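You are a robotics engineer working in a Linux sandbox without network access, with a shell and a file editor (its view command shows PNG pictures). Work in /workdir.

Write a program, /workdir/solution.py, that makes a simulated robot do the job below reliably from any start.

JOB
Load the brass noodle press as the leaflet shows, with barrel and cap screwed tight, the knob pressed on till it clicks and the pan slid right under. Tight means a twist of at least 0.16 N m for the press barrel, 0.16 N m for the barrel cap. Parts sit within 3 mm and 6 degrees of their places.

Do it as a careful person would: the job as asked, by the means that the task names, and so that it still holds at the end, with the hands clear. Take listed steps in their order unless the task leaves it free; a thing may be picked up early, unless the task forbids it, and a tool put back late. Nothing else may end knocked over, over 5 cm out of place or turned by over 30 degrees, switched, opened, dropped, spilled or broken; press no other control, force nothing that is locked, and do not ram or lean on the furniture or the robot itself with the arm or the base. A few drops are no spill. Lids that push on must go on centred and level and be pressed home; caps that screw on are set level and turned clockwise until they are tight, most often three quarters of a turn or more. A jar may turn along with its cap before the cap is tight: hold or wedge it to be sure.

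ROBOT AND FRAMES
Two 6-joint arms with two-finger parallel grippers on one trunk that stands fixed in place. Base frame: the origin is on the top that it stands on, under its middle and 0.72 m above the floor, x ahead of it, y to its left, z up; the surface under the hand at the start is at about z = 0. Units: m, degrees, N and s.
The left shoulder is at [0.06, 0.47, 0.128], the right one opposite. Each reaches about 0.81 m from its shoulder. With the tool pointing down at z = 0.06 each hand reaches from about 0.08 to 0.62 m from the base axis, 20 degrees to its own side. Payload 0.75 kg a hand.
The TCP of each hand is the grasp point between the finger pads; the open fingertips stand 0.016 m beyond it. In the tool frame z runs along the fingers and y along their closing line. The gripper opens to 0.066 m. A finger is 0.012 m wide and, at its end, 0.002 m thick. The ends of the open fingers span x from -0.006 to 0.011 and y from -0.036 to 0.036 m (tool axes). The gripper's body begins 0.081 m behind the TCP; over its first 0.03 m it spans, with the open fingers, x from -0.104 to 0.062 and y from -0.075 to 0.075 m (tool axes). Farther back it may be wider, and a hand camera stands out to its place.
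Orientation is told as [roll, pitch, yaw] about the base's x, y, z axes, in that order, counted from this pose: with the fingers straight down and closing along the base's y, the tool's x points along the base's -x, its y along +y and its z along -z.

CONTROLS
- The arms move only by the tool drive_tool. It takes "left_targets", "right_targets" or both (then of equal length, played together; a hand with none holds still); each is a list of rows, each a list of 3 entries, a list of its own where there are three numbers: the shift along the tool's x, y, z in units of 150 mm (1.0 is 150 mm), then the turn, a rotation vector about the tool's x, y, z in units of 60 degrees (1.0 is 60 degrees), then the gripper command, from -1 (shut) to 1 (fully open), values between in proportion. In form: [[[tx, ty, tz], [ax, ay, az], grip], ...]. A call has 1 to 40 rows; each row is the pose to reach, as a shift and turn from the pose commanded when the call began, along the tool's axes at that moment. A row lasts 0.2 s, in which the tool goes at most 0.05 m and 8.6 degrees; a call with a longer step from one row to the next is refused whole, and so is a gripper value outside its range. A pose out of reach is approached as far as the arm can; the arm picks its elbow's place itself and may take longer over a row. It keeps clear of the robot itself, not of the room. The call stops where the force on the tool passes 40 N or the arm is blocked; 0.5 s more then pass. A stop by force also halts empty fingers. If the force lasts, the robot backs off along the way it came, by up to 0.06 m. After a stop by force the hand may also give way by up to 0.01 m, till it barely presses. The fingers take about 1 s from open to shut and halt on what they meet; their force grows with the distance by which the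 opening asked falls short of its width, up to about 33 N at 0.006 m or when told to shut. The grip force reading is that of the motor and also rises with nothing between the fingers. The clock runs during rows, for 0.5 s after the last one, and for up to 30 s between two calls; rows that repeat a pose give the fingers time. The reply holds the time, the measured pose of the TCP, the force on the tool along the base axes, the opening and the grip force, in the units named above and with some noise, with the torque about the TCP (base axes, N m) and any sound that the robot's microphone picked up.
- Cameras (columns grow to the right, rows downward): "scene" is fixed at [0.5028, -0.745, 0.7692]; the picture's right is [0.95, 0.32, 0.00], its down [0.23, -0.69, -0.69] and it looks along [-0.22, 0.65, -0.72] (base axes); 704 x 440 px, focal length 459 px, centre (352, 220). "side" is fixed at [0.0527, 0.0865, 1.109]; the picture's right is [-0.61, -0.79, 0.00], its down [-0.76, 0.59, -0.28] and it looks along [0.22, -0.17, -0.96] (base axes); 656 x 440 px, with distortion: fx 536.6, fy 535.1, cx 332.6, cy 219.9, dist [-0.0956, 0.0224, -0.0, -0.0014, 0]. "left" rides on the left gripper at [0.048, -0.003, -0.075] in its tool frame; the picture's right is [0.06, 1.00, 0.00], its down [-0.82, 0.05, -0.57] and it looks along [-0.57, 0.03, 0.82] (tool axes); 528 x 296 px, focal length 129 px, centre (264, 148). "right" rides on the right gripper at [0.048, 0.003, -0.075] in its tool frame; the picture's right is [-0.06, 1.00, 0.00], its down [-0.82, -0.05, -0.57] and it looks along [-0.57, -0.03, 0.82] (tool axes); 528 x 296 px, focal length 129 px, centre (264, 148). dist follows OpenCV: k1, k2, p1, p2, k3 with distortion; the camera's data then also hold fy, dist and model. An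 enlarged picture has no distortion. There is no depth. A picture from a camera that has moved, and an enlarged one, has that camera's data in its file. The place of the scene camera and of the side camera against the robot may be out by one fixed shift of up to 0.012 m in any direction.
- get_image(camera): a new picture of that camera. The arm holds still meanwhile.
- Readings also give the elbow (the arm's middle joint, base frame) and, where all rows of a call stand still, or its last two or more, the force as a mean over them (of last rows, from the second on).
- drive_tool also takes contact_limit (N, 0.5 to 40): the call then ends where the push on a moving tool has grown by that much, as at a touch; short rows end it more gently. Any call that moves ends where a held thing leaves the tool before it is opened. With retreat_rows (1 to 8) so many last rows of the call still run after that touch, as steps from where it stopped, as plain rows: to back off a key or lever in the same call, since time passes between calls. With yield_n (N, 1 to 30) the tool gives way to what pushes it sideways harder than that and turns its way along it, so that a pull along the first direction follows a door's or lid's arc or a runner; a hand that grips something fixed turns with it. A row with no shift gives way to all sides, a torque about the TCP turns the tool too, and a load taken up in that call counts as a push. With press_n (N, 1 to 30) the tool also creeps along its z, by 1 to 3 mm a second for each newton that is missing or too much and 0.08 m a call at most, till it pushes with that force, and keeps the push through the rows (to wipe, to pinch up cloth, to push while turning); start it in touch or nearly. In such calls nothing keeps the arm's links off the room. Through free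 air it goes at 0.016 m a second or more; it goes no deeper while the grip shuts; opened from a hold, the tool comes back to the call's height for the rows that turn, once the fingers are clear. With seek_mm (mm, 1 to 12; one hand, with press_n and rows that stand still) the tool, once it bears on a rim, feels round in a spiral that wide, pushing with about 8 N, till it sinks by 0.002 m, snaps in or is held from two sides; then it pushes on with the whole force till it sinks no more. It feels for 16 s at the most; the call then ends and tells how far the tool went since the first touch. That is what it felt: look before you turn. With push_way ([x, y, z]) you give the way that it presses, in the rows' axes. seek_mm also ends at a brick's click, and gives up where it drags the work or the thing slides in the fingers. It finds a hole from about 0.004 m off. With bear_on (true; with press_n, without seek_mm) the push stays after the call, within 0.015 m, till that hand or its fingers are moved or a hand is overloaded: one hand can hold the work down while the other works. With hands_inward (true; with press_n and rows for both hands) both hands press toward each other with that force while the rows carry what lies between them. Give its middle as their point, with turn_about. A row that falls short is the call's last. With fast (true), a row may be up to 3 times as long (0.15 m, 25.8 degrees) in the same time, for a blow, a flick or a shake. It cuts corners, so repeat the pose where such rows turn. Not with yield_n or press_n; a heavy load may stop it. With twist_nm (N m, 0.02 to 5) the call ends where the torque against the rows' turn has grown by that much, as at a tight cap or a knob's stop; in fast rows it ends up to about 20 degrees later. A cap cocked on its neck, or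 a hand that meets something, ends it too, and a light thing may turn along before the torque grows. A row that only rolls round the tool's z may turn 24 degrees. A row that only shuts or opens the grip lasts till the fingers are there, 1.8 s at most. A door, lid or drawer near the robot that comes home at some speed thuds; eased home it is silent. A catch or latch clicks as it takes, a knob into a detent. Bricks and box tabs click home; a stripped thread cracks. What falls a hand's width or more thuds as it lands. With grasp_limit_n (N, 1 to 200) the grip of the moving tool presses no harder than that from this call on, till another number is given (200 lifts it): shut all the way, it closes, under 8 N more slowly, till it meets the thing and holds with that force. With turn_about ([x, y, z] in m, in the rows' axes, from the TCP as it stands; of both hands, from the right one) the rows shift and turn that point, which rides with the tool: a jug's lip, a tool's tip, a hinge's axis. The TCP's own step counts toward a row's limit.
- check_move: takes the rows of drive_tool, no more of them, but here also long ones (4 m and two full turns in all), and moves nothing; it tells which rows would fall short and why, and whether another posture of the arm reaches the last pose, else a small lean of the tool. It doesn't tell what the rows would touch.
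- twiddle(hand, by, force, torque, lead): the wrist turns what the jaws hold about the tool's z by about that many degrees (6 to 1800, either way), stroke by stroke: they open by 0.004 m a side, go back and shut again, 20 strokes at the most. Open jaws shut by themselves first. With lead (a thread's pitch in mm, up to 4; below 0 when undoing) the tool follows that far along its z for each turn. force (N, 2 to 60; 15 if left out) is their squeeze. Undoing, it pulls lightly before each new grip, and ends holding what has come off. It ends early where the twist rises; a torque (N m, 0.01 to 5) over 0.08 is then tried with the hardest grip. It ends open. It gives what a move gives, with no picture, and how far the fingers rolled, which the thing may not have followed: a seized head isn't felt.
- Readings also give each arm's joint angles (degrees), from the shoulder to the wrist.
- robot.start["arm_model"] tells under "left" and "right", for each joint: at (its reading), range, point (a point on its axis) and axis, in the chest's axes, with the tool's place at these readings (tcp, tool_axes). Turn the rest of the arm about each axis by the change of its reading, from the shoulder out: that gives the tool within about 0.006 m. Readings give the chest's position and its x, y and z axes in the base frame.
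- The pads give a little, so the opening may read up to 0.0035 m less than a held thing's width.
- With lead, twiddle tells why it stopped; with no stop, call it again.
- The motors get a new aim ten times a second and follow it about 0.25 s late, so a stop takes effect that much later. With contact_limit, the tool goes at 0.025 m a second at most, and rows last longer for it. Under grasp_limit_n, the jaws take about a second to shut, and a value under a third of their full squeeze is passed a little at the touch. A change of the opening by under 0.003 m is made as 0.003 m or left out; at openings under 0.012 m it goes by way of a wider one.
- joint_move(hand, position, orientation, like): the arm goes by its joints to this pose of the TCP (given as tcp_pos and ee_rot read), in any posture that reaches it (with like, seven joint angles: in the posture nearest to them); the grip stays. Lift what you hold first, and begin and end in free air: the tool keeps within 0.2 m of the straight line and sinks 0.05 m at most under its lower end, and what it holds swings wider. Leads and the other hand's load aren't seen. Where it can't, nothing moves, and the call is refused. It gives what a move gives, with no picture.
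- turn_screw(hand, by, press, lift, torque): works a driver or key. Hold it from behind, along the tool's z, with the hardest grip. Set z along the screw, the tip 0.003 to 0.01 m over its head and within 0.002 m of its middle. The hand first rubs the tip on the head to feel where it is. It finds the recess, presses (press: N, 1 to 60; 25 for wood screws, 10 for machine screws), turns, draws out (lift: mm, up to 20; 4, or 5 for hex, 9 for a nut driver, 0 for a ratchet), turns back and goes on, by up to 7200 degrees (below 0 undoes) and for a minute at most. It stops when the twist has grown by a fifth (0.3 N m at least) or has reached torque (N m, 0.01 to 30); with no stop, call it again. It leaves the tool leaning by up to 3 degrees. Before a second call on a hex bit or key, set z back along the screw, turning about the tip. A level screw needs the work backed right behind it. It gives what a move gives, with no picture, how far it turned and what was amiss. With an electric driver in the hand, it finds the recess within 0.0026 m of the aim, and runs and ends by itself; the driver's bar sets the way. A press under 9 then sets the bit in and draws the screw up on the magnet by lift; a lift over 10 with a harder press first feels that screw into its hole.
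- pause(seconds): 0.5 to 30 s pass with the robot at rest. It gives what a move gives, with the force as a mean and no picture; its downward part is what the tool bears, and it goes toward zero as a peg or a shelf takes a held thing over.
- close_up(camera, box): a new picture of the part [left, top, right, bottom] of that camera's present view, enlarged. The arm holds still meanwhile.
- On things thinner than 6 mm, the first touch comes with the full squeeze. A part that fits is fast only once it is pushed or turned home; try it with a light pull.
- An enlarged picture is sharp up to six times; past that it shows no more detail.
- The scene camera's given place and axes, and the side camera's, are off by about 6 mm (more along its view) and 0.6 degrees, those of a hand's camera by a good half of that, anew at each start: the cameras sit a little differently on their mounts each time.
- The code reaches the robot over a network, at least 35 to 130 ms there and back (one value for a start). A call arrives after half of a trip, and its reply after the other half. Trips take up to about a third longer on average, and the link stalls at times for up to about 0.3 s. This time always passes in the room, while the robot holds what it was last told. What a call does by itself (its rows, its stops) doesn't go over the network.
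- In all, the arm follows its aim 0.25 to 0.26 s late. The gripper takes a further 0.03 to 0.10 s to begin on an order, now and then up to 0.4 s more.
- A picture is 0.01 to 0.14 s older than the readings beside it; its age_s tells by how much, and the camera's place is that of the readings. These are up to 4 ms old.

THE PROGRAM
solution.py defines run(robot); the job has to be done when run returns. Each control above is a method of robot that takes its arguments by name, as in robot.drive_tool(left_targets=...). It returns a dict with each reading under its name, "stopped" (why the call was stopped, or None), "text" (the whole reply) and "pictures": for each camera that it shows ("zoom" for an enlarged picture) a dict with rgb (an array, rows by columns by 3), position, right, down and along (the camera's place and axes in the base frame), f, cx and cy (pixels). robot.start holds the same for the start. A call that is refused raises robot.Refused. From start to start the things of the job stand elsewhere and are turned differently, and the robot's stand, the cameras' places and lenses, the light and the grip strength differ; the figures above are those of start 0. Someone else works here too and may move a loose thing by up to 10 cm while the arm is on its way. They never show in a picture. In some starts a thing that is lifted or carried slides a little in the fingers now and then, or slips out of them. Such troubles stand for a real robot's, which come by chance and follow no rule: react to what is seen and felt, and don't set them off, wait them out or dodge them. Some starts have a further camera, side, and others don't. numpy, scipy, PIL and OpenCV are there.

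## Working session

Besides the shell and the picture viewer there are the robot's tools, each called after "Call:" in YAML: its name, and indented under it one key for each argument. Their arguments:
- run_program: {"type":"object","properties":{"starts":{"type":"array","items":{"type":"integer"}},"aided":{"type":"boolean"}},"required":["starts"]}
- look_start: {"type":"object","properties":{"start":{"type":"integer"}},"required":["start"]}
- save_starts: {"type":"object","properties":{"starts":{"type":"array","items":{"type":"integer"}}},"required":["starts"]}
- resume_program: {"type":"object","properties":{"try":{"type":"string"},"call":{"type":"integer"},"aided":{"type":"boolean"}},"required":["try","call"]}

Start 0 reads:
clock: 0.0
left_tcp_pos: [0.3417, 0.0848, 0.2511]
left_ee_rot: [0.8, 0.6, -0.4]
left_ft_force: [-1.0, -0.1, 0.3]
left_moment: [-0.01, 0.0, 0.01]
left_grip_width: 0.066
left_gripper_force: 0.1
left_joint angles: [53.8, 28.0, 0.0, 45.4, 0.1, 107.6, 53.4]
left_elbow: [0.1741, 0.3141, 0.365]
right_tcp_pos: [0.2624, -0.1189, 0.2905]
right_ee_rot: [-0.7, 0.4, 0.2]
right_ft_force: [0.6, 1.2, 0.4]
right_moment: [-0.05, 0.05, 0.0]
right_grip_width: 0.066
right_gripper_force: 0.1
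right_joint angles: [60.0, 11.7, 0.0, 62.8, 0.1, 106.4, 59.7]
right_elbow: [0.1199, -0.3671, 0.41]
chest position: [-0.0001, 0.0001, 0.1278]
chest axes: [[1.0, 0.0, 0.0], [0.0, 1.0, 0.0], [0.0, 0.0, 1.0]]
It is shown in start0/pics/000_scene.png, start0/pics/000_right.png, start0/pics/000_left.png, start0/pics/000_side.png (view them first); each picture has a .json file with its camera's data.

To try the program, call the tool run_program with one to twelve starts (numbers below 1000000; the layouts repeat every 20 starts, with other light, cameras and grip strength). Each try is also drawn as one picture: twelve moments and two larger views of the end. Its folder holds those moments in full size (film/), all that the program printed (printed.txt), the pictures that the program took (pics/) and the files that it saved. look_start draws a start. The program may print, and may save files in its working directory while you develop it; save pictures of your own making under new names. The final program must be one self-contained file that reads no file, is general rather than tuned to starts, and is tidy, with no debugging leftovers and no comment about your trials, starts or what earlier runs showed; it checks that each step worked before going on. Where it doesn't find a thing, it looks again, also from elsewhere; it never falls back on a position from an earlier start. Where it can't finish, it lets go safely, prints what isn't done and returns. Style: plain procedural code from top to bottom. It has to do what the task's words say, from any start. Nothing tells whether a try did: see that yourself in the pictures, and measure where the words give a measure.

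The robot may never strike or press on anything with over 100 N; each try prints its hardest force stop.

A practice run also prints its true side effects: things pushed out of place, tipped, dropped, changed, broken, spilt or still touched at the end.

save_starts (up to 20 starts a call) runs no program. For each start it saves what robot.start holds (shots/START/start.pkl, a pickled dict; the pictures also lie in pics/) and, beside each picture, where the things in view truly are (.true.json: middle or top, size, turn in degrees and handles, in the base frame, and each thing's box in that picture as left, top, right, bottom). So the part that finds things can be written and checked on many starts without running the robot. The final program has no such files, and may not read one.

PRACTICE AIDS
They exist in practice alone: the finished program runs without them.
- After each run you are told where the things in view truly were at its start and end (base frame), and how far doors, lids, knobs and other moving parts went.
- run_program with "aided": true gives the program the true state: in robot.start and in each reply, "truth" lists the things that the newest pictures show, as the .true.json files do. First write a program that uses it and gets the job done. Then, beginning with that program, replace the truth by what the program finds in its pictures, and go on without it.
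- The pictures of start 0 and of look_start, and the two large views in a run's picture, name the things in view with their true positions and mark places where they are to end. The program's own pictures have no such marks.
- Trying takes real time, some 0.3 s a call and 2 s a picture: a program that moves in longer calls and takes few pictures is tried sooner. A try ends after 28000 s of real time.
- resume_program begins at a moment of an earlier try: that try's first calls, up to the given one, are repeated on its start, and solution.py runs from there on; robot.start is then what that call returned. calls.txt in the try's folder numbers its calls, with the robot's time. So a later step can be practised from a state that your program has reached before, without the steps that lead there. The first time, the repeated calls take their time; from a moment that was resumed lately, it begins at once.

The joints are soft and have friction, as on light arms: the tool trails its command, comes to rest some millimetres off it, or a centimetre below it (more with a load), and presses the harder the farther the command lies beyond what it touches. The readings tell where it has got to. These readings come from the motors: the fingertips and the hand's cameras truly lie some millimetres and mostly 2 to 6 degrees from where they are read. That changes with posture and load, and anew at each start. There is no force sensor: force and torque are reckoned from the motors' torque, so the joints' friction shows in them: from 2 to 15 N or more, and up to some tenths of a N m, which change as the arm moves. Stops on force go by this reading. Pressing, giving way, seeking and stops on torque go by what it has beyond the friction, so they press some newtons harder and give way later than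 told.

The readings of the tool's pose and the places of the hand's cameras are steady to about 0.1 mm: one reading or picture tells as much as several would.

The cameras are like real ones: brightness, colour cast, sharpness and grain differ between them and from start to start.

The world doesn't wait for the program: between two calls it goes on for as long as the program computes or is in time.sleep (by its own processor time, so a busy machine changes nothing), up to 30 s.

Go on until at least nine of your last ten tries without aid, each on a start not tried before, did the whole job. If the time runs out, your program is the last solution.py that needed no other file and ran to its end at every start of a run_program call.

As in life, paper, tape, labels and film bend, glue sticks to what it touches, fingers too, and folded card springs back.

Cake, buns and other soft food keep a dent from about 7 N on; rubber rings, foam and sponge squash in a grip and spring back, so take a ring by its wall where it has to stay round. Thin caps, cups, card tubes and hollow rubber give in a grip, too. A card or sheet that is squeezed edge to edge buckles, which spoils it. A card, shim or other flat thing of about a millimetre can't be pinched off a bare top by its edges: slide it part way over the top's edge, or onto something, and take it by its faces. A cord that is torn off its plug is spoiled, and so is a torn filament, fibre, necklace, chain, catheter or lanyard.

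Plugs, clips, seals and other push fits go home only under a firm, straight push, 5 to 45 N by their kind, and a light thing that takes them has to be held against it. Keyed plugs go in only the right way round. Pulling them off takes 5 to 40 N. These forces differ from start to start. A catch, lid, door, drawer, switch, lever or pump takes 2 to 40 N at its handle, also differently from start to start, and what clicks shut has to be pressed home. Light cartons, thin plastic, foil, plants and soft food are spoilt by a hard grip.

```bash
cd /workdir; ls -laR . | head -50; for f in start0/pics/*.json; do echo $f; cat $f; echo; done; nproc; free -g; python3 -V; pip list 2>/dev/null
```

```text
.:
total 16
drwxr-xr-x  4 agent agent 4096 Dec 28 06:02 .
drwxr-xr-x 22 root  root  4096 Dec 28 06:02 ..
drwxr-xr-x  2 agent agent 4096 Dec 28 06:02 pics
drwxr-xr-x  3 agent agent 4096 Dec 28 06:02 start0

./pics:
total 8
drwxr-xr-x 2 agent agent 4096 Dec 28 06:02 .
drwxr-xr-x 4 agent agent 4096 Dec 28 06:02 ..

./start0:
total 12
drwxr-xr-x 3 agent agent 4096 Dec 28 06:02 .
drwxr-xr-x 4 agent agent 4096 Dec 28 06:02 ..
drwxr-xr-x 2 agent agent 4096 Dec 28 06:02 pics

./start0/pics:
total 1372
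drwxr-xr-x 2 agent agent   4096 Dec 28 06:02 .
drwxr-xr-x 3 agent agent   4096 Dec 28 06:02 ..
-rw-r--r-- 1 agent agent    197 Jan  1  1970 000_left.json
-rw-r--r-- 1 agent agent 215186 Jan  1  1970 000_left.png
-rw-r--r-- 1 agent agent    198 Jan  1  1970 000_right.json
-rw-r--r-- 1 agent agent 224109 Jan  1  1970 000_right.png
-rw-r--r-- 1 agent agent    195 Jan  1  1970 000_scene.json
-rw-r--r-- 1 agent agent 461661 Jan  1  1970 000_scene.png
-rw-r--r-- 1 agent agent    275 Jan  1  1970 000_side.json
-rw-r--r-- 1 agent agent 473173 Jan  1  1970 000_side.png
start0/pics/000_left.json
{"position": [0.2937, 0.0818, 0.3261], "right": [-0.0543, 0.9985, 0.0139], "down": [0.823, 0.0368, 0.5668], "along": [0.5655, 0.0422, -0.8237], "f": 129.1, "cx": 264.0, "cy": 148.0, "age_s": 0.097}
start0/pics/000_right.json
{"position": [0.2154, -0.1159, 0.3663], "right": [0.0551, 0.9984, -0.013], "down": [0.8212, -0.0379, 0.5693], "along": [0.568, -0.0421, -0.822], "f": 129.1, "cx": 264.0, "cy": 148.0, "age_s": 0.093}
start0/pics/000_scene.json
{"position": [0.5028, -0.745, 0.7692], "right": [0.9471, 0.3209, 0.0], "down": [0.2323, -0.6855, -0.69], "along": [-0.2214, 0.6535, -0.7238], "f": 458.8, "cx": 352.0, "cy": 220.0, "age_s": 0.109}
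start0/pics/000_side.json
{"position": [0.0527, 0.0865, 1.109], "right": [-0.6089, -0.7932, 0.0], "down": [-0.7626, 0.5854, -0.2753], "along": [0.2183, -0.1676, -0.9614], "f": 536.6, "cx": 332.6, "cy": 219.9, "fy": 535.1, "dist": [-0.0956, 0.0224, -0.0, -0.0014, 0], "model": "radial", "age_s": 0.091}
2
               total        used        free      shared  buff/cache   available
Mem:               3           0           3           0           0           3
Swap:              0           0           0
Python 3.13.15
```

View /workdir/start0/pics/000_scene.png

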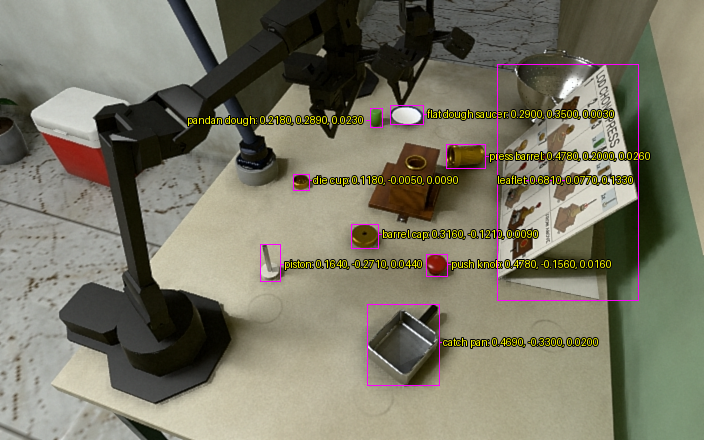

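View /workdir/start0/pics/000_right.png

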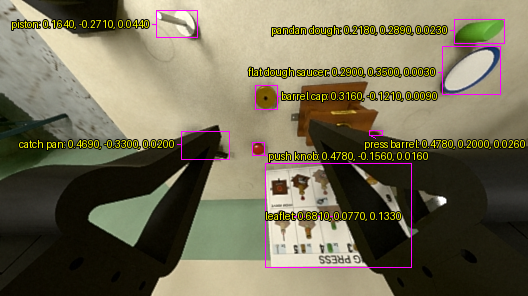

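View /workdir/start0/pics/000_left.png

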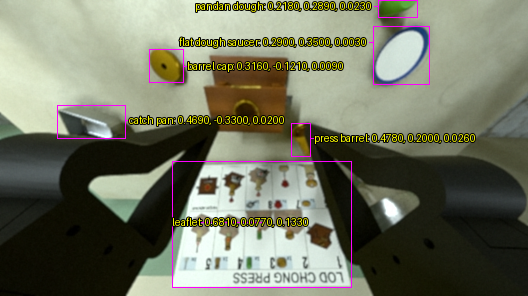

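View /workdir/start0/pics/000_side.png

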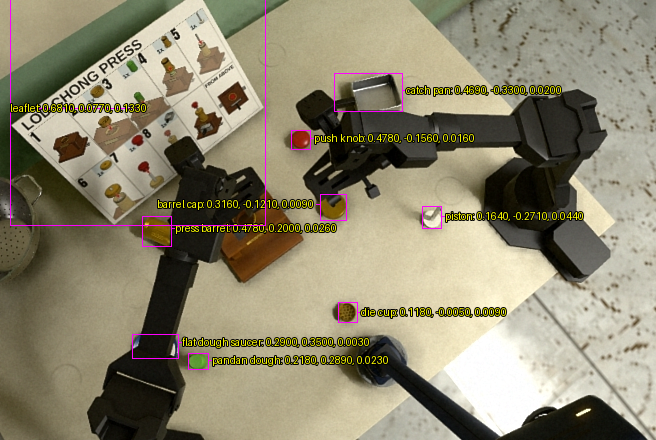

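Call:
save_starts:
  starts: [0,1,2,3,4,5,6,7,8,9,10,11,12,13,14,15,16,17,18,19]

```text
shots/0: start.pkl, pics/000_scene.true.json, pics/000_right.true.json, pics/000_left.true.json, pics/000_side.true.json
shots/1: start.pkl, pics/000_scene.true.json, pics/000_right.true.json, pics/000_left.true.json, pics/000_side.true.json
shots/2: start.pkl, pics/000_scene.true.json, pics/000_right.true.json, pics/000_left.true.json, pics/000_side.true.json
shots/3: start.pkl, pics/000_scene.true.json, pics/000_right.true.json, pics/000_left.true.json, pics/000_side.true.json
shots/4: start.pkl, pics/000_scene.true.json, pics/000_right.true.json, pics/000_left.true.json, pics/000_side.true.json
shots/5: start.pkl, pics/000_scene.true.json, pics/000_right.true.json, pics/000_left.true.json, pics/000_side.true.json
shots/6: start.pkl, pics/000_scene.true.json, pics/000_right.true.json, pics/000_left.true.json, pics/000_side.true.json
shots/7: start.pkl, pics/000_scene.true.json, pics/000_right.true.json, pics/000_left.true.json, pics/000_side.true.json
shots/8: start.pkl, pics/000_scene.true.json, pics/000_right.true.json, pics/000_left.true.json, pics/000_side.true.json
shots/9: start.pkl, pics/000_scene.true.json, pics/000_right.true.json, pics/000_left.true.json, pics/000_side.true.json
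shots/10: start.pkl, pics/000_scene.true.json, pics/000_right.true.json, pics/000_left.true.json, pics/000_side.true.json
shots/11: start.pkl, pics/000_scene.true.json, pics/000_right.true.json, pics/000_left.true.json, pics/000_side.true.json
shots/12: start.pkl, pics/000_scene.true.json, pics/000_right.true.json, pics/000_left.true.json, pics/000_side.true.json
shots/13: start.pkl, pics/000_scene.true.json, pics/000_right.true.json, pics/000_left.true.json, pics/000_side.true.json
shots/14: start.pkl, pics/000_scene.true.json, pics/000_right.true.json, pics/000_left.true.json, pics/000_side.true.json
shots/15: start.pkl, pics/000_scene.true.json, pics/000_right.true.json, pics/000_left.true.json, pics/000_side.true.json
shots/16: start.pkl, pics/000_scene.true.json, pics/000_right.true.json, pics/000_left.true.json, pics/000_side.true.json
shots/17: start.pkl, pics/000_scene.true.json, pics/000_right.true.json, pics/000_left.true.json, pics/000_side.true.json
shots/18: start.pkl, pics/000_scene.true.json, pics/000_right.true.json, pics/000_left.true.json, pics/000_side.true.json
shots/19: start.pkl, pics/000_scene.true.json, pics/000_right.true.json, pics/000_left.true.json, pics/000_side.true.json
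```

```bash
cd /workdir; ls -R shots | head -40; cat shots/0/pics/*scene*.true.json; python3 -c "
import pickle
d=pickle.load(open('shots/0/start.pkl','rb'))
for k,v in d.items():
    if k!='pictures': print(k,v)
for k,v in d['pictures'].items(): print(k,{a:b for a,b in v.items() if a!='rgb'})
import cv2,scipy,numpy;print(cv2.__version__,scipy.__version__,numpy.__version__)
"
```

```text
shots:
0
1
10
11
12
13
14
15
16
17
18
19
2
3
4
5
6
7
8
9

shots/0:
pics
start.pkl

shots/0/pics:
000_left.json
000_left.png
000_left.true.json
000_right.json
000_right.png
000_right.true.json
000_scene.json
000_scene.png
000_scene.true.json
000_side.json
000_side.png
000_side.true.json

{"time_s": 0.0, "things": [{"name": "die cup", "centre": [0.118, -0.005, 0.009], "size": [0.038, 0.038, 0.017], "yaw": 62.0, "tilt": 0, "foot_top_z": [0.0, 0.017], "box": [293, 174, 309, 190]}, {"name": "pandan dough", "centre": [0.218, 0.289, 0.023], "size": [0.03, 0.03, 0.045], "yaw": 11.0, "tilt": 0, "foot_top_z": [0.0, 0.045], "box": [370, 108, 382, 127]}, {"name": "piston", "centre": [0.164, -0.271, 0.044], "size": [0.038, 0.038, 0.088], "yaw": 170.0, "tilt": 0, "foot_top_z": [0.0, 0.088], "box": [260, 244, 280, 281]}, {"name": "catch pan", "centre": [0.469, -0.33, 0.02], "size": [0.086, 0.148, 0.04], "yaw": 157.0, "tilt": 0, "foot_top_z": [0.0, 0.04], "box": [367, 304, 439, 385]}, {"name": "press barrel", "centre": [0.478, 0.2, 0.026], "size": [0.057, 0.057, 0.08], "yaw": 30.0, "tilt": 95, "foot_top_z": [-0.006, 0.058], "box": [446, 144, 485, 168]}, {"name": "barrel cap", "centre": [0.316, -0.121, 0.009], "size": [0.056, 0.056, 0.017], "yaw": -36.0, "tilt": 0, "foot_top_z": [0.0, 0.017], "box": [351, 224, 378, 248]}, {"name": "push knob", "centre": [0.478, -0.156, 0.016], "size": [0.042, 0.042, 0.031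], "yaw": -50.0, "tilt": 0, "foot_top_z": [0.0, 0.031], "box": [426, 254, 447, 276]}, {"name": "flat dough saucer", "centre": [0.29, 0.35, 0.003], "size": [0.084, 0.084, 0.006], "yaw": -90.0, "tilt": 0, "foot_top_z": [0.0, 0.006], "box": [390, 105, 423, 124]}, {"name": "leaflet", "centre": [0.681, 0.077, 0.133], "size": [0.42, 0.193, 0.265], "yaw": -86.0, "tilt": 0, "foot_top_z": [0.0, 0.265], "box": [497, 64, 638, 300]}]}stopped None
text clock: 0.0
left_tcp_pos: [0.3417, 0.0848, 0.2511]
left_ee_rot: [0.8, 0.6, -0.4]
left_ft_force: [-1.0, -0.1, 0.3]
left_moment: [-0.01, 0.0, 0.01]
left_grip_width: 0.066
left_gripper_force: 0.1
left_joint angles: [53.8, 28.0, 0.0, 45.4, 0.1, 107.6, 53.4]
left_elbow: [0.1741, 0.3141, 0.365]
right_tcp_pos: [0.2624, -0.1189, 0.2905]
right_ee_rot: [-0.7, 0.4, 0.2]
right_ft_force: [0.6, 1.2, 0.4]
right_moment: [-0.05, 0.05, 0.0]
right_grip_width: 0.066
right_gripper_force: 0.1
right_joint angles: [60.0, 11.7, 0.0, 62.8, 0.1, 106.4, 59.7]
right_elbow: [0.1199, -0.3671, 0.41]
chest position: [-0.0001, 0.0001, 0.1278]
chest axes: [[1.0, 0.0, 0.0], [0.0, 1.0, 0.0], [0.0, 0.0, 1.0]]
clock 0.0
left_tcp_pos [0.3417, 0.0848, 0.2511]
left_ee_rot [0.8, 0.6, -0.4]
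left_ft_force [-1.0, -0.1, 0.3]
left_moment [-0.01, 0.0, 0.01]
left_grip_width 0.066
left_gripper_force 0.1
left_joint angles [53.8, 28.0, 0.0, 45.4, 0.1, 107.6, 53.4]
left_elbow [0.1741, 0.3141, 0.365]
right_tcp_pos [0.2624, -0.1189, 0.2905]
right_ee_rot [-0.7, 0.4, 0.2]
right_ft_force [0.6, 1.2, 0.4]
right_moment [-0.05, 0.05, 0.0]
right_grip_width 0.066
right_gripper_force 0.1
right_joint angles [60.0, 11.7, 0.0, 62.8, 0.1, 106.4, 59.7]
right_elbow [0.1199, -0.3671, 0.41]
chest position [-0.0001, 0.0001, 0.1278]
chest axes [[1.0, 0.0, 0.0], [0.0, 1.0, 0.0], [0.0, 0.0, 1.0]]
arm_model {'left': {'at': [53.79, 27.97, 0.0, 45.42, 0.06, 107.62, 53.39], 'range': [[-175.0, 175.0], [-104.0, 70.0], [0.0, 0.0], [2.0, 178.0], [-175.0, 175.0], [-105.0, 126.0], [-175.0, 175.0]], 'point': [[0.06, 0.47, -0.048], [0.06, 0.47, 0.0], [0.06, 0.47, 0.0], [0.1742, 0.3141, 0.2371], [0.2874, 0.1594, 0.2943], [0.344, 0.0821, 0.3229], [0.3429, 0.0835, 0.2181]], 'axis': [[0.0, 0.0, -1.0], [0.8068, 0.5908, 0.0], [0.0, 0.0, 0.0], [0.8068, 0.5908, 0.0], [-0.5662, 0.7731, -0.2859], [0.807, 0.5906, -0.001], [0.0112, -0.0136, 0.9998]], 'slides': [False, False, False, False, False, False, False], 'tcp': [0.3419, 0.0848, 0.1231], 'tool_axes': [[-0.9999, 0.0063, 0.0105], [0.0064, 0.9999, 0.0135], [-0.0104, 0.0136, -0.9999]]}, 'right': {'at': [59.99, 11.67, 0.0, 62.8, 0.07, 106.37, 59.74], 'range': [[-175.0, 175.0], [-104.0, 70.0], [0.0, 0.0], [2.0, 178.0], [-175.0, 175.0], [-105.0, 126.0], [-175.0, 175.0]], 'point': [[0.06, -0.47, -0.048], [0.06, -0.47, 0.0], [0.06, -0.47, 0.0], [0.1195, -0.367, 0.2818], [0.2159, -0.2001, 0.3353], [0.2641, -0.1167, 0.3621], [0.2632, -0.1179, 0.2574]], 'axis': [[0.0, 0.0, 1.0], [-0.8659, 0.5002, 0.0], [0.0, 0.0, 0.0], [-0.8659, 0.5002, 0.0], [0.4819, 0.8343, 0.2677], [-0.8661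, 0.4999, 0.0011], [-0.0084, -0.0122, -0.9999]], 'slides': [False, False, False, False, False, False, False], 'tcp': [0.2625, -0.1191, 0.1624], 'tool_axes': [[-1.0, -0.0038, 0.0076], [-0.0039, 0.9999, -0.0122], [-0.0076, -0.0122, -0.9999]]}}
scene {'position': array([ 0.5028, -0.745 ,  0.7692]), 'right': array([0.9471, 0.3209, 0.    ]), 'down': array([ 0.2323, -0.6855, -0.69  ]), 'along': array([-0.2214,  0.6535, -0.7238]), 'f': 458.8, 'cx': 352.0, 'cy': 220.0, 'age_s': 0.109}
right {'position': array([ 0.2154, -0.1159,  0.3663]), 'right': array([ 0.0551,  0.9984, -0.013 ]), 'down': array([ 0.8212, -0.0379,  0.5693]), 'along': array([ 0.568 , -0.0421, -0.822 ]), 'f': 129.1, 'cx': 264.0, 'cy': 148.0, 'age_s': 0.093}
left {'position': array([0.2937, 0.0818, 0.3261]), 'right': array([-0.0543,  0.9985,  0.0139]), 'down': array([0.823 , 0.0368, 0.5668]), 'along': array([ 0.5655,  0.0422, -0.8237]), 'f': 129.1, 'cx': 264.0, 'cy': 148.0, 'age_s': 0.097}
side {'position': array([0.0527, 0.0865, 1.109 ]), 'right': array([-0.6089, -0.7932,  0.    ]), 'down': array([-0.7626,  0.5854, -0.2753]), 'along': array([ 0.2183, -0.1676, -0.9614]), 'f': 536.6, 'cx': 332.6, 'cy': 219.9, 'fy': 535.1, 'dist': array([-0.0956,  0.0224, -0.    , -0.0014,  0.    ]), 'model': 'radial', 'age_s': 0.091}
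4.12.0 1.16.1 2.3.5
```

```bash
cd /workdir; mkdir -p dev; python3 -c "
import pickle,cv2,numpy as np,json,glob
for g in range(0,20,6):
    ims=[]
    for s in range(g,min(g+6,20)):
        d=pickle.load(open(f'shots/{s}/start.pkl','rb'))
        im=d['pictures']['scene']['rgb'][:,:,::-1].copy()
        cv2.putText(im,str(s),(10,30),0,1,(0,0,255),2)
        ims.append(im)
    while len(ims)<6: ims.append(ims[0]*0)
    cv2.imwrite(f'dev/scene{g}.png',np.vstack([np.hstack(ims[i:i+2]) for i in (0,2,4)]))
for s in range(20):
    d=pickle.load(open(f'shots/{s}/start.pkl','rb'))
    th={}
    for f in glob.glob(f'shots/{s}/pics/*.true.json'):
        for t in json.load(open(f))['things']: th[t['name']]=t
    print(s,d['pictures']['scene']['position'],d['pictures']['scene']['f'],d['pictures']['side']['position'],d['arm_model']['left']['point'][1],d['pictures']['left']['f'])
    if s<4:
      for n in sorted(th): t=th[n];print('   ',n,t['centre'],t['size'],t['yaw'],t['tilt'])
"
```

```text
0 [ 0.5028 -0.745   0.7692] 458.8 [0.0527 0.0865 1.109 ] [0.06, 0.47, 0.0] 129.1
    barrel cap [0.316, -0.121, 0.009] [0.056, 0.056, 0.017] -36.0 0
    catch pan [0.469, -0.33, 0.02] [0.086, 0.148, 0.04] 157.0 0
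    die cup [0.118, -0.005, 0.009] [0.038, 0.038, 0.017] 62.0 0
    flat dough saucer [0.29, 0.35, 0.003] [0.084, 0.084, 0.006] -90.0 0
    leaflet [0.681, 0.077, 0.133] [0.42, 0.193, 0.265] -86.0 0
    pandan dough [0.218, 0.289, 0.023] [0.03, 0.03, 0.045] 11.0 0
    piston [0.164, -0.271, 0.044] [0.038, 0.038, 0.088] 170.0 0
    press barrel [0.478, 0.2, 0.026] [0.057, 0.057, 0.08] 30.0 95
    push knob [0.478, -0.156, 0.016] [0.042, 0.042, 0.031] -50.0 0
1 [-0.13    0.489   0.7921] 604.4 [-0.2948 -0.1927  1.3541] [0.06, 0.47, 0.0] 129.1
    barrel cap [0.024, -0.2, 0.009] [0.056, 0.056, 0.017] 178.0 0
    catch pan [0.332, -0.373, 0.02] [0.086, 0.148, 0.04] 180.0 0
    colander [0.47, 0.39, 0.063] [0.3, 0.236, 0.125] -82.0 0
    die cup [0.183, 0.201, 0.009] [0.038, 0.038, 0.017] 157.0 0
    flat dough saucer [0.09, 0.25, 0.003] [0.084, 0.084, 0.006] -90.0 0
    leaflet [0.479, -0.05, 0.133] [0.42, 0.193, 0.265] -87.0 0
    pandan dough [0.039, -0.082, 0.023] [0.03, 0.03, 0.045] -102.0 0
    piston [0.124, 0.083, 0.044] [0.038, 0.038, 0.088] 42.0 0
    press barrel [0.311, 0.057, 0.026] [0.057, 0.057, 0.08] 93.0 95
    push knob [0.14, -0.241, 0.016] [0.042, 0.042, 0.031] 57.0 0
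2 [-0.3675  0.4873  0.7132] 604.4 [-0.0997 -0.075   1.4486] [0.06, 0.47, 0.0] 129.1
    barrel cap [0.217, -0.149, 0.009] [0.056, 0.056, 0.017] -159.0 0
    catch pan [0.414, -0.344, 0.02] [0.086, 0.148, 0.04] 8.0 0
    die cup [0.16, 0.015, 0.009] [0.038, 0.038, 0.017] -82.0 0
    flat dough saucer [0.24, 0.3, 0.003] [0.084, 0.084, 0.006] -90.0 0
    leaflet [0.565, 0.0, 0.133] [0.42, 0.193, 0.265] -91.0 0
    pandan dough [0.336, 0.281, 0.023] [0.03, 0.03, 0.045] 105.0 0
    piston [0.132, -0.195, 0.044] [0.038, 0.038, 0.088] 1.0 0
    press barrel [0.321, 0.177, 0.026] [0.057, 0.057, 0.08] 78.0 95
    push knob [0.334, -0.193, 0.016] [0.042, 0.042, 0.031] 24.0 0
3 [ 0.5922 -0.381   0.9009] 457.1 [-0.1696  0.1692  1.3876] [0.06, 0.47, 0.0] 129.1
    barrel cap [0.321, -0.034, 0.009] [0.056, 0.056, 0.017] -140.0 0
    catch pan [0.347, -0.259, 0.02] [0.086, 0.148, 0.04] -134.0 0
    die cup [0.442, 0.082, 0.009] [0.038, 0.038, 0.017] -133.0 0
    flat dough saucer [0.24, 0.4, 0.003] [0.084, 0.084, 0.006] -90.0 0
    leaflet [0.634, 0.059, 0.133] [0.42, 0.193, 0.265] -90.0 0
    pandan dough [0.411, 0.389, 0.023] [0.03, 0.03, 0.045] 63.0 0
    piston [0.196, -0.21, 0.044] [0.038, 0.038, 0.088] -25.0 0
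    press barrel [0.333, 0.26, 0.026] [0.057, 0.057, 0.08] 15.0 95
    push knob [0.125, -0.097, 0.016] [0.042, 0.042, 0.031] 167.0 0
4 [-0.0974  0.2811  0.9262] 463.4 [ 0.1032 -0.3587  1.0598] [0.06, 0.47, 0.0] 129.1
5 [-0.3849  0.7954  0.9546] 604.4 [ 0.1901 -0.4173  1.4352] [0.06, 0.47, 0.0] 129.1
6 [-0.2739 -1.0577  1.3926] 604.4 [ 0.041  -0.1344  1.0995] [0.06, 0.47, 0.0] 129.1
7 [ 0.6269 -0.8575  0.6566] 450.6 [0.0446 0.0363 1.0922] [0.06, 0.47, 0.0] 129.1
8 [-0.4399  1.1311  1.2048] 604.4 [-0.1653  0.0667  1.0427] [0.06, 0.47, 0.0] 129.1
9 [-0.1163  0.5543  0.998 ] 604.4 [-0.202  -0.2174  1.1287] [0.06, 0.47, 0.0] 129.1
10 [-0.3282  0.8062  1.0695] 604.4 [0.6178 0.0369 1.1209] [0.06, 0.47, 0.0] 129.1
11 [-0.245  -0.5524  0.8111] 604.4 [0.0935 0.0059 1.0768] [0.06, 0.47, 0.0] 129.1
12 [-0.188   0.4225  0.7535] 604.4 [-0.0872 -0.1043  1.3864] [0.06, 0.47, 0.0] 129.1
13 [ 0.3706 -0.8675  0.626 ] 561.5 [-0.0483 -0.0287  1.3945] [0.06, 0.47, 0.0] 129.1
14 [0.0062 0.4238 0.8905] 604.4 [-0.1009 -0.3329  1.3873] [0.06, 0.47, 0.0] 129.1
15 [-0.0137  0.8082  0.8348] 604.4 [-0.1048  0.092   1.1913] [0.06, 0.47, 0.0] 129.1
16 [-0.2353 -0.385   0.7025] 529.2 [0.3926 0.0366 1.0412] [0.06, 0.47, 0.0] 129.1
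17 [-0.1538  0.4732  1.1659] 604.4 [ 0.1016 -0.1862  1.0587] [0.06, 0.47, 0.0] 129.1
18 [0.0319 0.4444 0.8937] 604.4 [-0.1847 -0.3363  1.3756] [0.06, 0.47, 0.0] 129.1
19 [-0.0096  0.3746  0.8853] 604.4 [-0.1216 -0.1518  1.3624] [0.06, 0.47, 0.0] 129.1
```

View /workdir/dev/scene0.png

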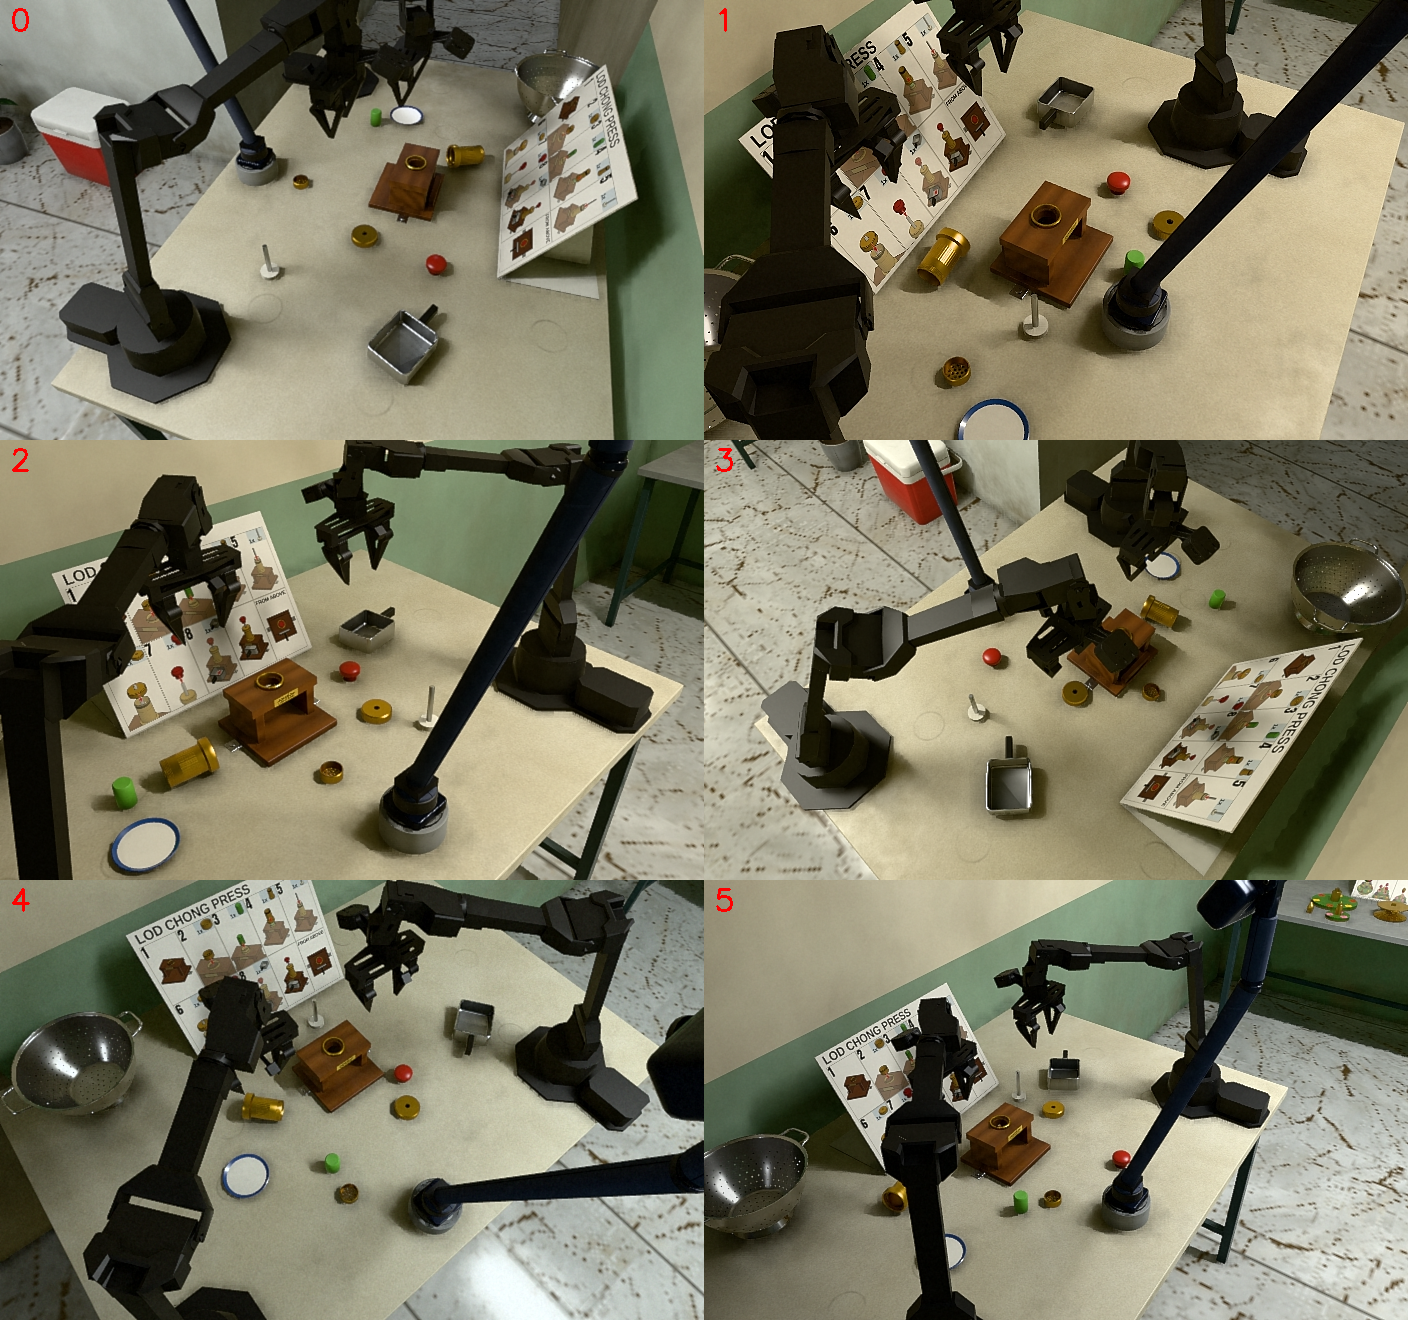

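View /workdir/dev/scene6.png

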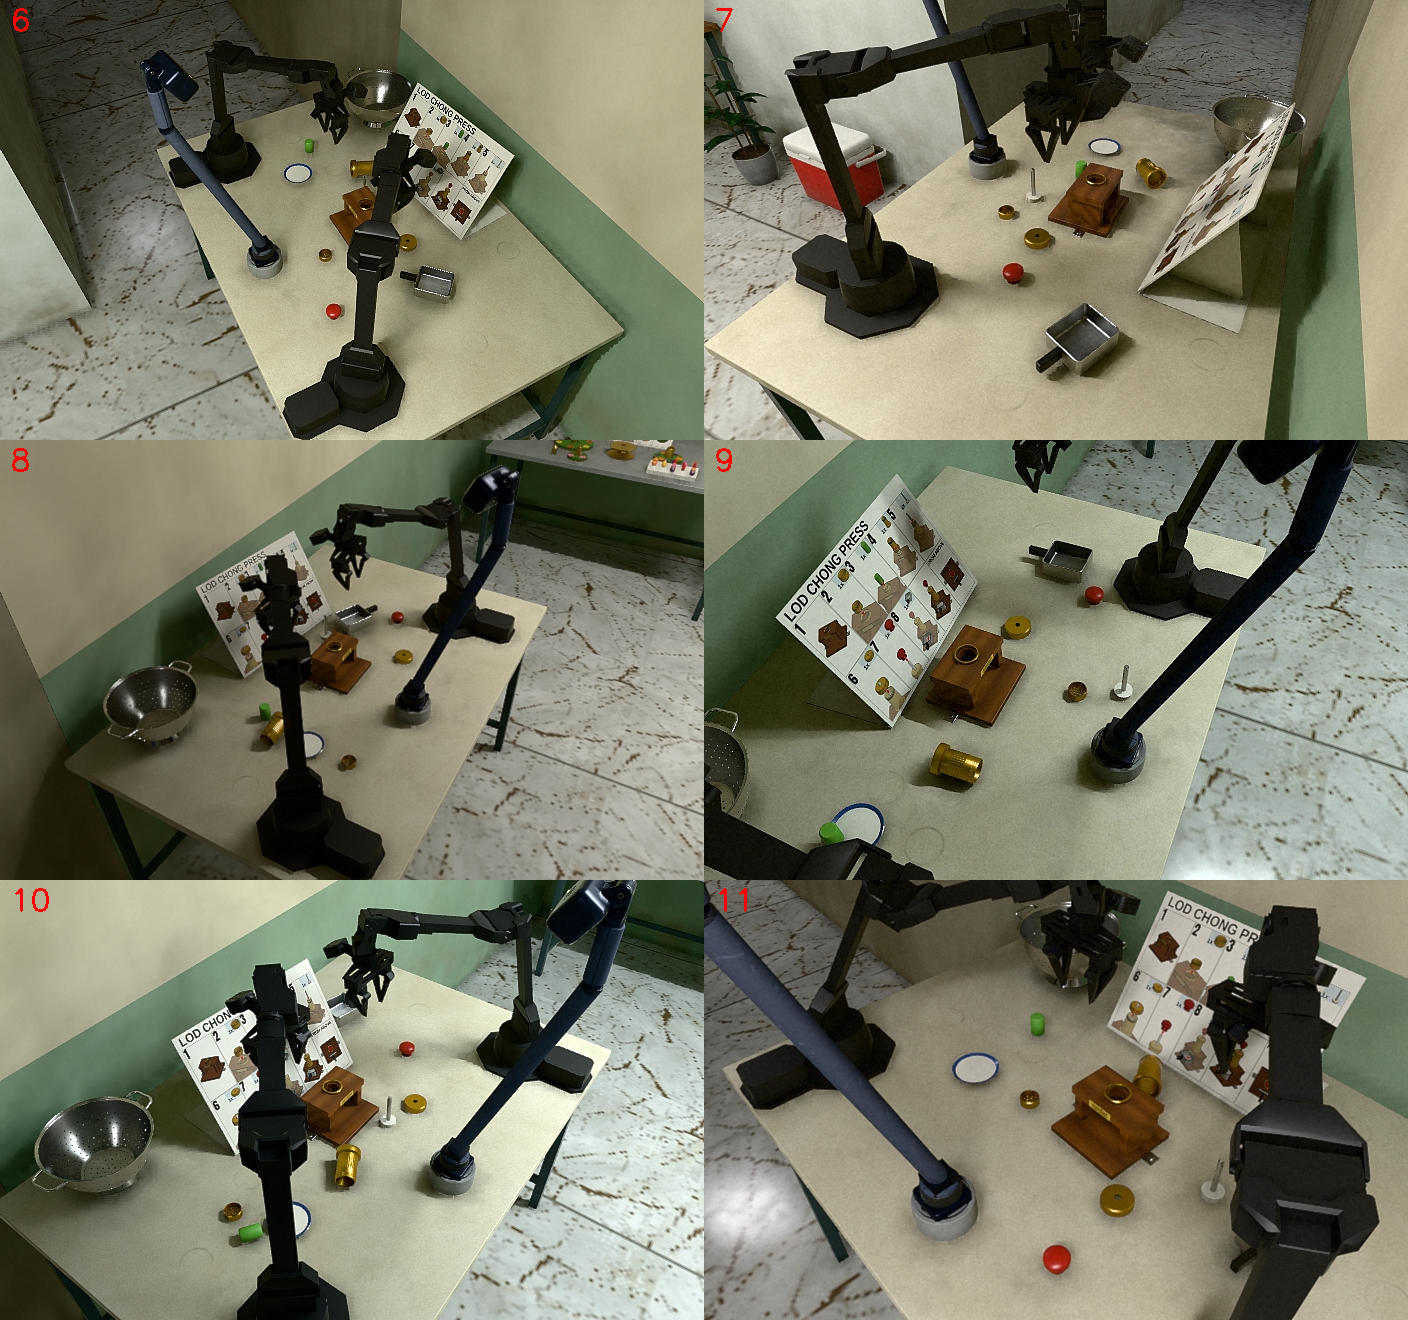

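```bash
cd /workdir; cat > solution.py <<'EOF'
import numpy as np
def run(robot):
    up=[[[0,0,-0.3*(i+1)/3],[0,0,0],1] for i in range(3)]
    r=robot.joint_move(hand='left',position=[0.25,0.42,0.3],orientation=[0,0,0])
    print(r['text'])
    r=robot.joint_move(hand='right',position=[0.25,-0.42,0.3],orientation=[0,0,0])
    print(r['text'], r.keys())
    r=robot.get_image(camera='side'); print(r['text'])
    r=robot.get_image(camera='scene')
    r=robot.close_up(camera='side',box=[0,0,280,230]); print(r['text'])
    print({k:(v if k!='rgb' else v.shape) for k,v in r['pictures']['zoom'].items()})
    r=robot.close_up(camera='side',box=[20,70,150,170])
    r=robot.close_up(camera='side',box=[120,10,250,110])
    r=robot.close_up(camera='side',box=[70,120,200,220])
    r=robot.close_up(camera='side',box=[150,70,280,170])
    print([m for m in dir(robot) if not m.startswith('__')])
EOF
```

```text
(no output)
```

Call:
run_program:
  starts: [0]
  aided: true

```text
start 0: the program ran to its end; ended at 4 s after 9 calls; force stops 0; side effects: none; picture: runs/002_start0/film.png
truly, at the start (base frame, m): die cup middle [0.118, -0.005, 0.009], turned 62.0 degrees; pandan dough middle [0.218, 0.289, 0.023], turned 11.0 degrees; piston middle [0.164, -0.271, 0.044], turned 170.0 degrees; catch pan middle [0.469, -0.33, 0.02], turned 157.0 degrees; press barrel middle [0.478, 0.2, 0.026], turned 30.0 degrees; barrel cap middle [0.316, -0.121, 0.009], turned -36.0 degrees; push knob middle [0.478, -0.156, 0.016], turned -50.0 degrees; flat dough saucer middle [0.29, 0.35, 0.003], turned -90.0 degrees; leaflet middle [0.681, 0.077, 0.133], turned -86.0 degrees
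truly, at the end (base frame, m): die cup middle [0.118, -0.005, 0.009], turned 62.0 degrees; pandan dough middle [0.218, 0.289, 0.023], turned 11.0 degrees; piston middle [0.164, -0.271, 0.044], turned 170.0 degrees; catch pan middle [0.469, -0.33, 0.02], turned 157.0 degrees; press barrel middle [0.478, 0.2, 0.026], turned 30.0 degrees; barrel cap middle [0.316, -0.121, 0.009], turned -36.0 degrees; push knob middle [0.478, -0.156, 0.016], turned -50.0 degrees; flat dough saucer middle [0.29, 0.35, 0.003], turned -90.0 degrees
clock: 1.9
left_tcp_pos: [0.2509, 0.4191, 0.298]
left_ee_rot: [0.3, 0.9, 0.1]
left_ft_force: [3.3, -0.7, 4.3]
left_moment: [0.15, 0.19, 0.02]
left_grip_width: 0.066
left_gripper_force: 0.0
left_joint angles: [15.0, -28.2, 0.0, 103.3, -0.1, 105.8, 15.1]
left_elbow: [-0.026, 0.4929, 0.4211]
right_tcp_pos: [0.2624, -0.1189, 0.2905]
right_ee_rot: [-0.8, 0.3, 0.2]
right_ft_force: [-0.2, -1.5, -1.0]
right_moment: [0.06, 0.03, 0.01]
right_grip_width: 0.066
right_gripper_force: 0.1
right_joint angles: [60.0, 11.7, 0.0, 62.8, -0.1, 106.4, 59.7]
right_elbow: [0.1191, -0.367, 0.4099]
chest position: [-0.0001, 0.0001, 0.1278]
chest axes: [[1.0, 0.0001, 0.0], [-0.0001, 1.0, 0.0], [0.0, 0.0, 1.0]]
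clock: 3.5
left_tcp_pos: [0.2508, 0.419, 0.2975]
left_ee_rot: [0.3, 0.9, 0.1]
left_ft_force: [2.8, -1.2, 3.9]
left_moment: [0.1, 0.16, 0.04]
left_grip_width: 0.066
left_gripper_force: 0.0
left_joint angles: [15.0, -28.2, 0.0, 103.4, 0.0, 105.8, 15.0]
left_elbow: [-0.026, 0.4929, 0.4211]
right_tcp_pos: [0.2509, -0.4195, 0.2978]
right_ee_rot: [-0.1, 0.8, 0.1]
right_ft_force: [4.0, 1.4, 4.1]
right_moment: [-0.08, 0.16, 0.05]
right_grip_width: 0.066
right_gripper_force: 0.0
right_joint angles: [14.7, -28.3, 0.0, 103.4, 0.1, 105.7, 14.6]
right_elbow: [-0.0271, -0.4929, 0.42]
chest position: [-0.0001, 0.0001, 0.1278]
chest axes: [[1.0, -0.0001, 0.0], [0.0001, 1.0, 0.0], [0.0, 0.0, 1.0]] dict_keys(['stopped', 'text', 'clock', 'left_tcp_pos', 'left_ee_rot', 'left_ft_force', 'left_moment', 'left_grip_width', 'left_gripper_force', 'left_joint angles', 'left_elbow', 'right_tcp_pos', 'right_ee_rot', 'right_ft_force', 'right_moment', 'right_grip_width', 'right_gripper_force', 'right_joint angles', 'right_elbow', 'chest position', 'chest axes', 'truth', 'pictures'])
taken
1.83 times; it has an f, cx and cy of its own
{'position': array([0.0527, 0.0865, 1.109 ]), 'right': array([-0.6089, -0.7932,  0.    ]), 'down': array([-0.7626,  0.5854, -0.2753]), 'along': array([ 0.2183, -0.1676, -0.9614]), 'f': 983.4, 'cx': 645.4, 'cy': 424.5, 'age_s': 0.079, 'rgb': (444, 656, 3)}
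['Refused', '_answer', '_n', 'start']
```

```bash
cd /workdir; ls -R runs/002_start0; cat runs/002_start0/calls.txt; python3 -c "
import cv2,numpy as np,glob
fs=sorted(glob.glob('runs/002_start0/pics/*zoom*.png'))
print(fs)
ims=[cv2.imread(f) for f in fs[1:]]
print([i.shape for i in ims])
cv2.imwrite('dev/a.png',np.vstack([np.hstack(ims[:2]),np.hstack(ims[2:4])]))
"
```

```text
runs/002_start0:
calls.txt
film
film.png
pics
printed.txt
solution.py

runs/002_start0/film:
00_0s.png
01_0s.png
02_0s.png
03_4s.png
04_4s.png
05_4s.png
06_4s.png
07_4s.png
08_4s.png
09_4s.png
10_4s.png
11_4s.png

runs/002_start0/pics:
000_left.json
000_left.png
000_right.json
000_right.png
000_scene.json
000_scene.png
000_side.json
000_side.png
003_side.json
003_side.png
004_scene.json
004_scene.png
005_zoom.json
005_zoom.png
006_zoom.json
006_zoom.png
007_zoom.json
007_zoom.png
008_zoom.json
008_zoom.png
009_zoom.json
009_zoom.png
1 1.9 s joint_move
2 3.5 s joint_move
3 3.6 s get_image
4 3.7 s get_image
5 3.7 s close_up
6 3.8 s close_up
7 3.9 s close_up
8 3.9 s close_up
9 4.0 s close_up
['runs/002_start0/pics/005_zoom.png', 'runs/002_start0/pics/006_zoom.png', 'runs/002_start0/pics/007_zoom.png', 'runs/002_start0/pics/008_zoom.png', 'runs/002_start0/pics/009_zoom.png']
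[(444, 656, 3), (444, 656, 3), (444, 656, 3), (444, 656, 3)]
```

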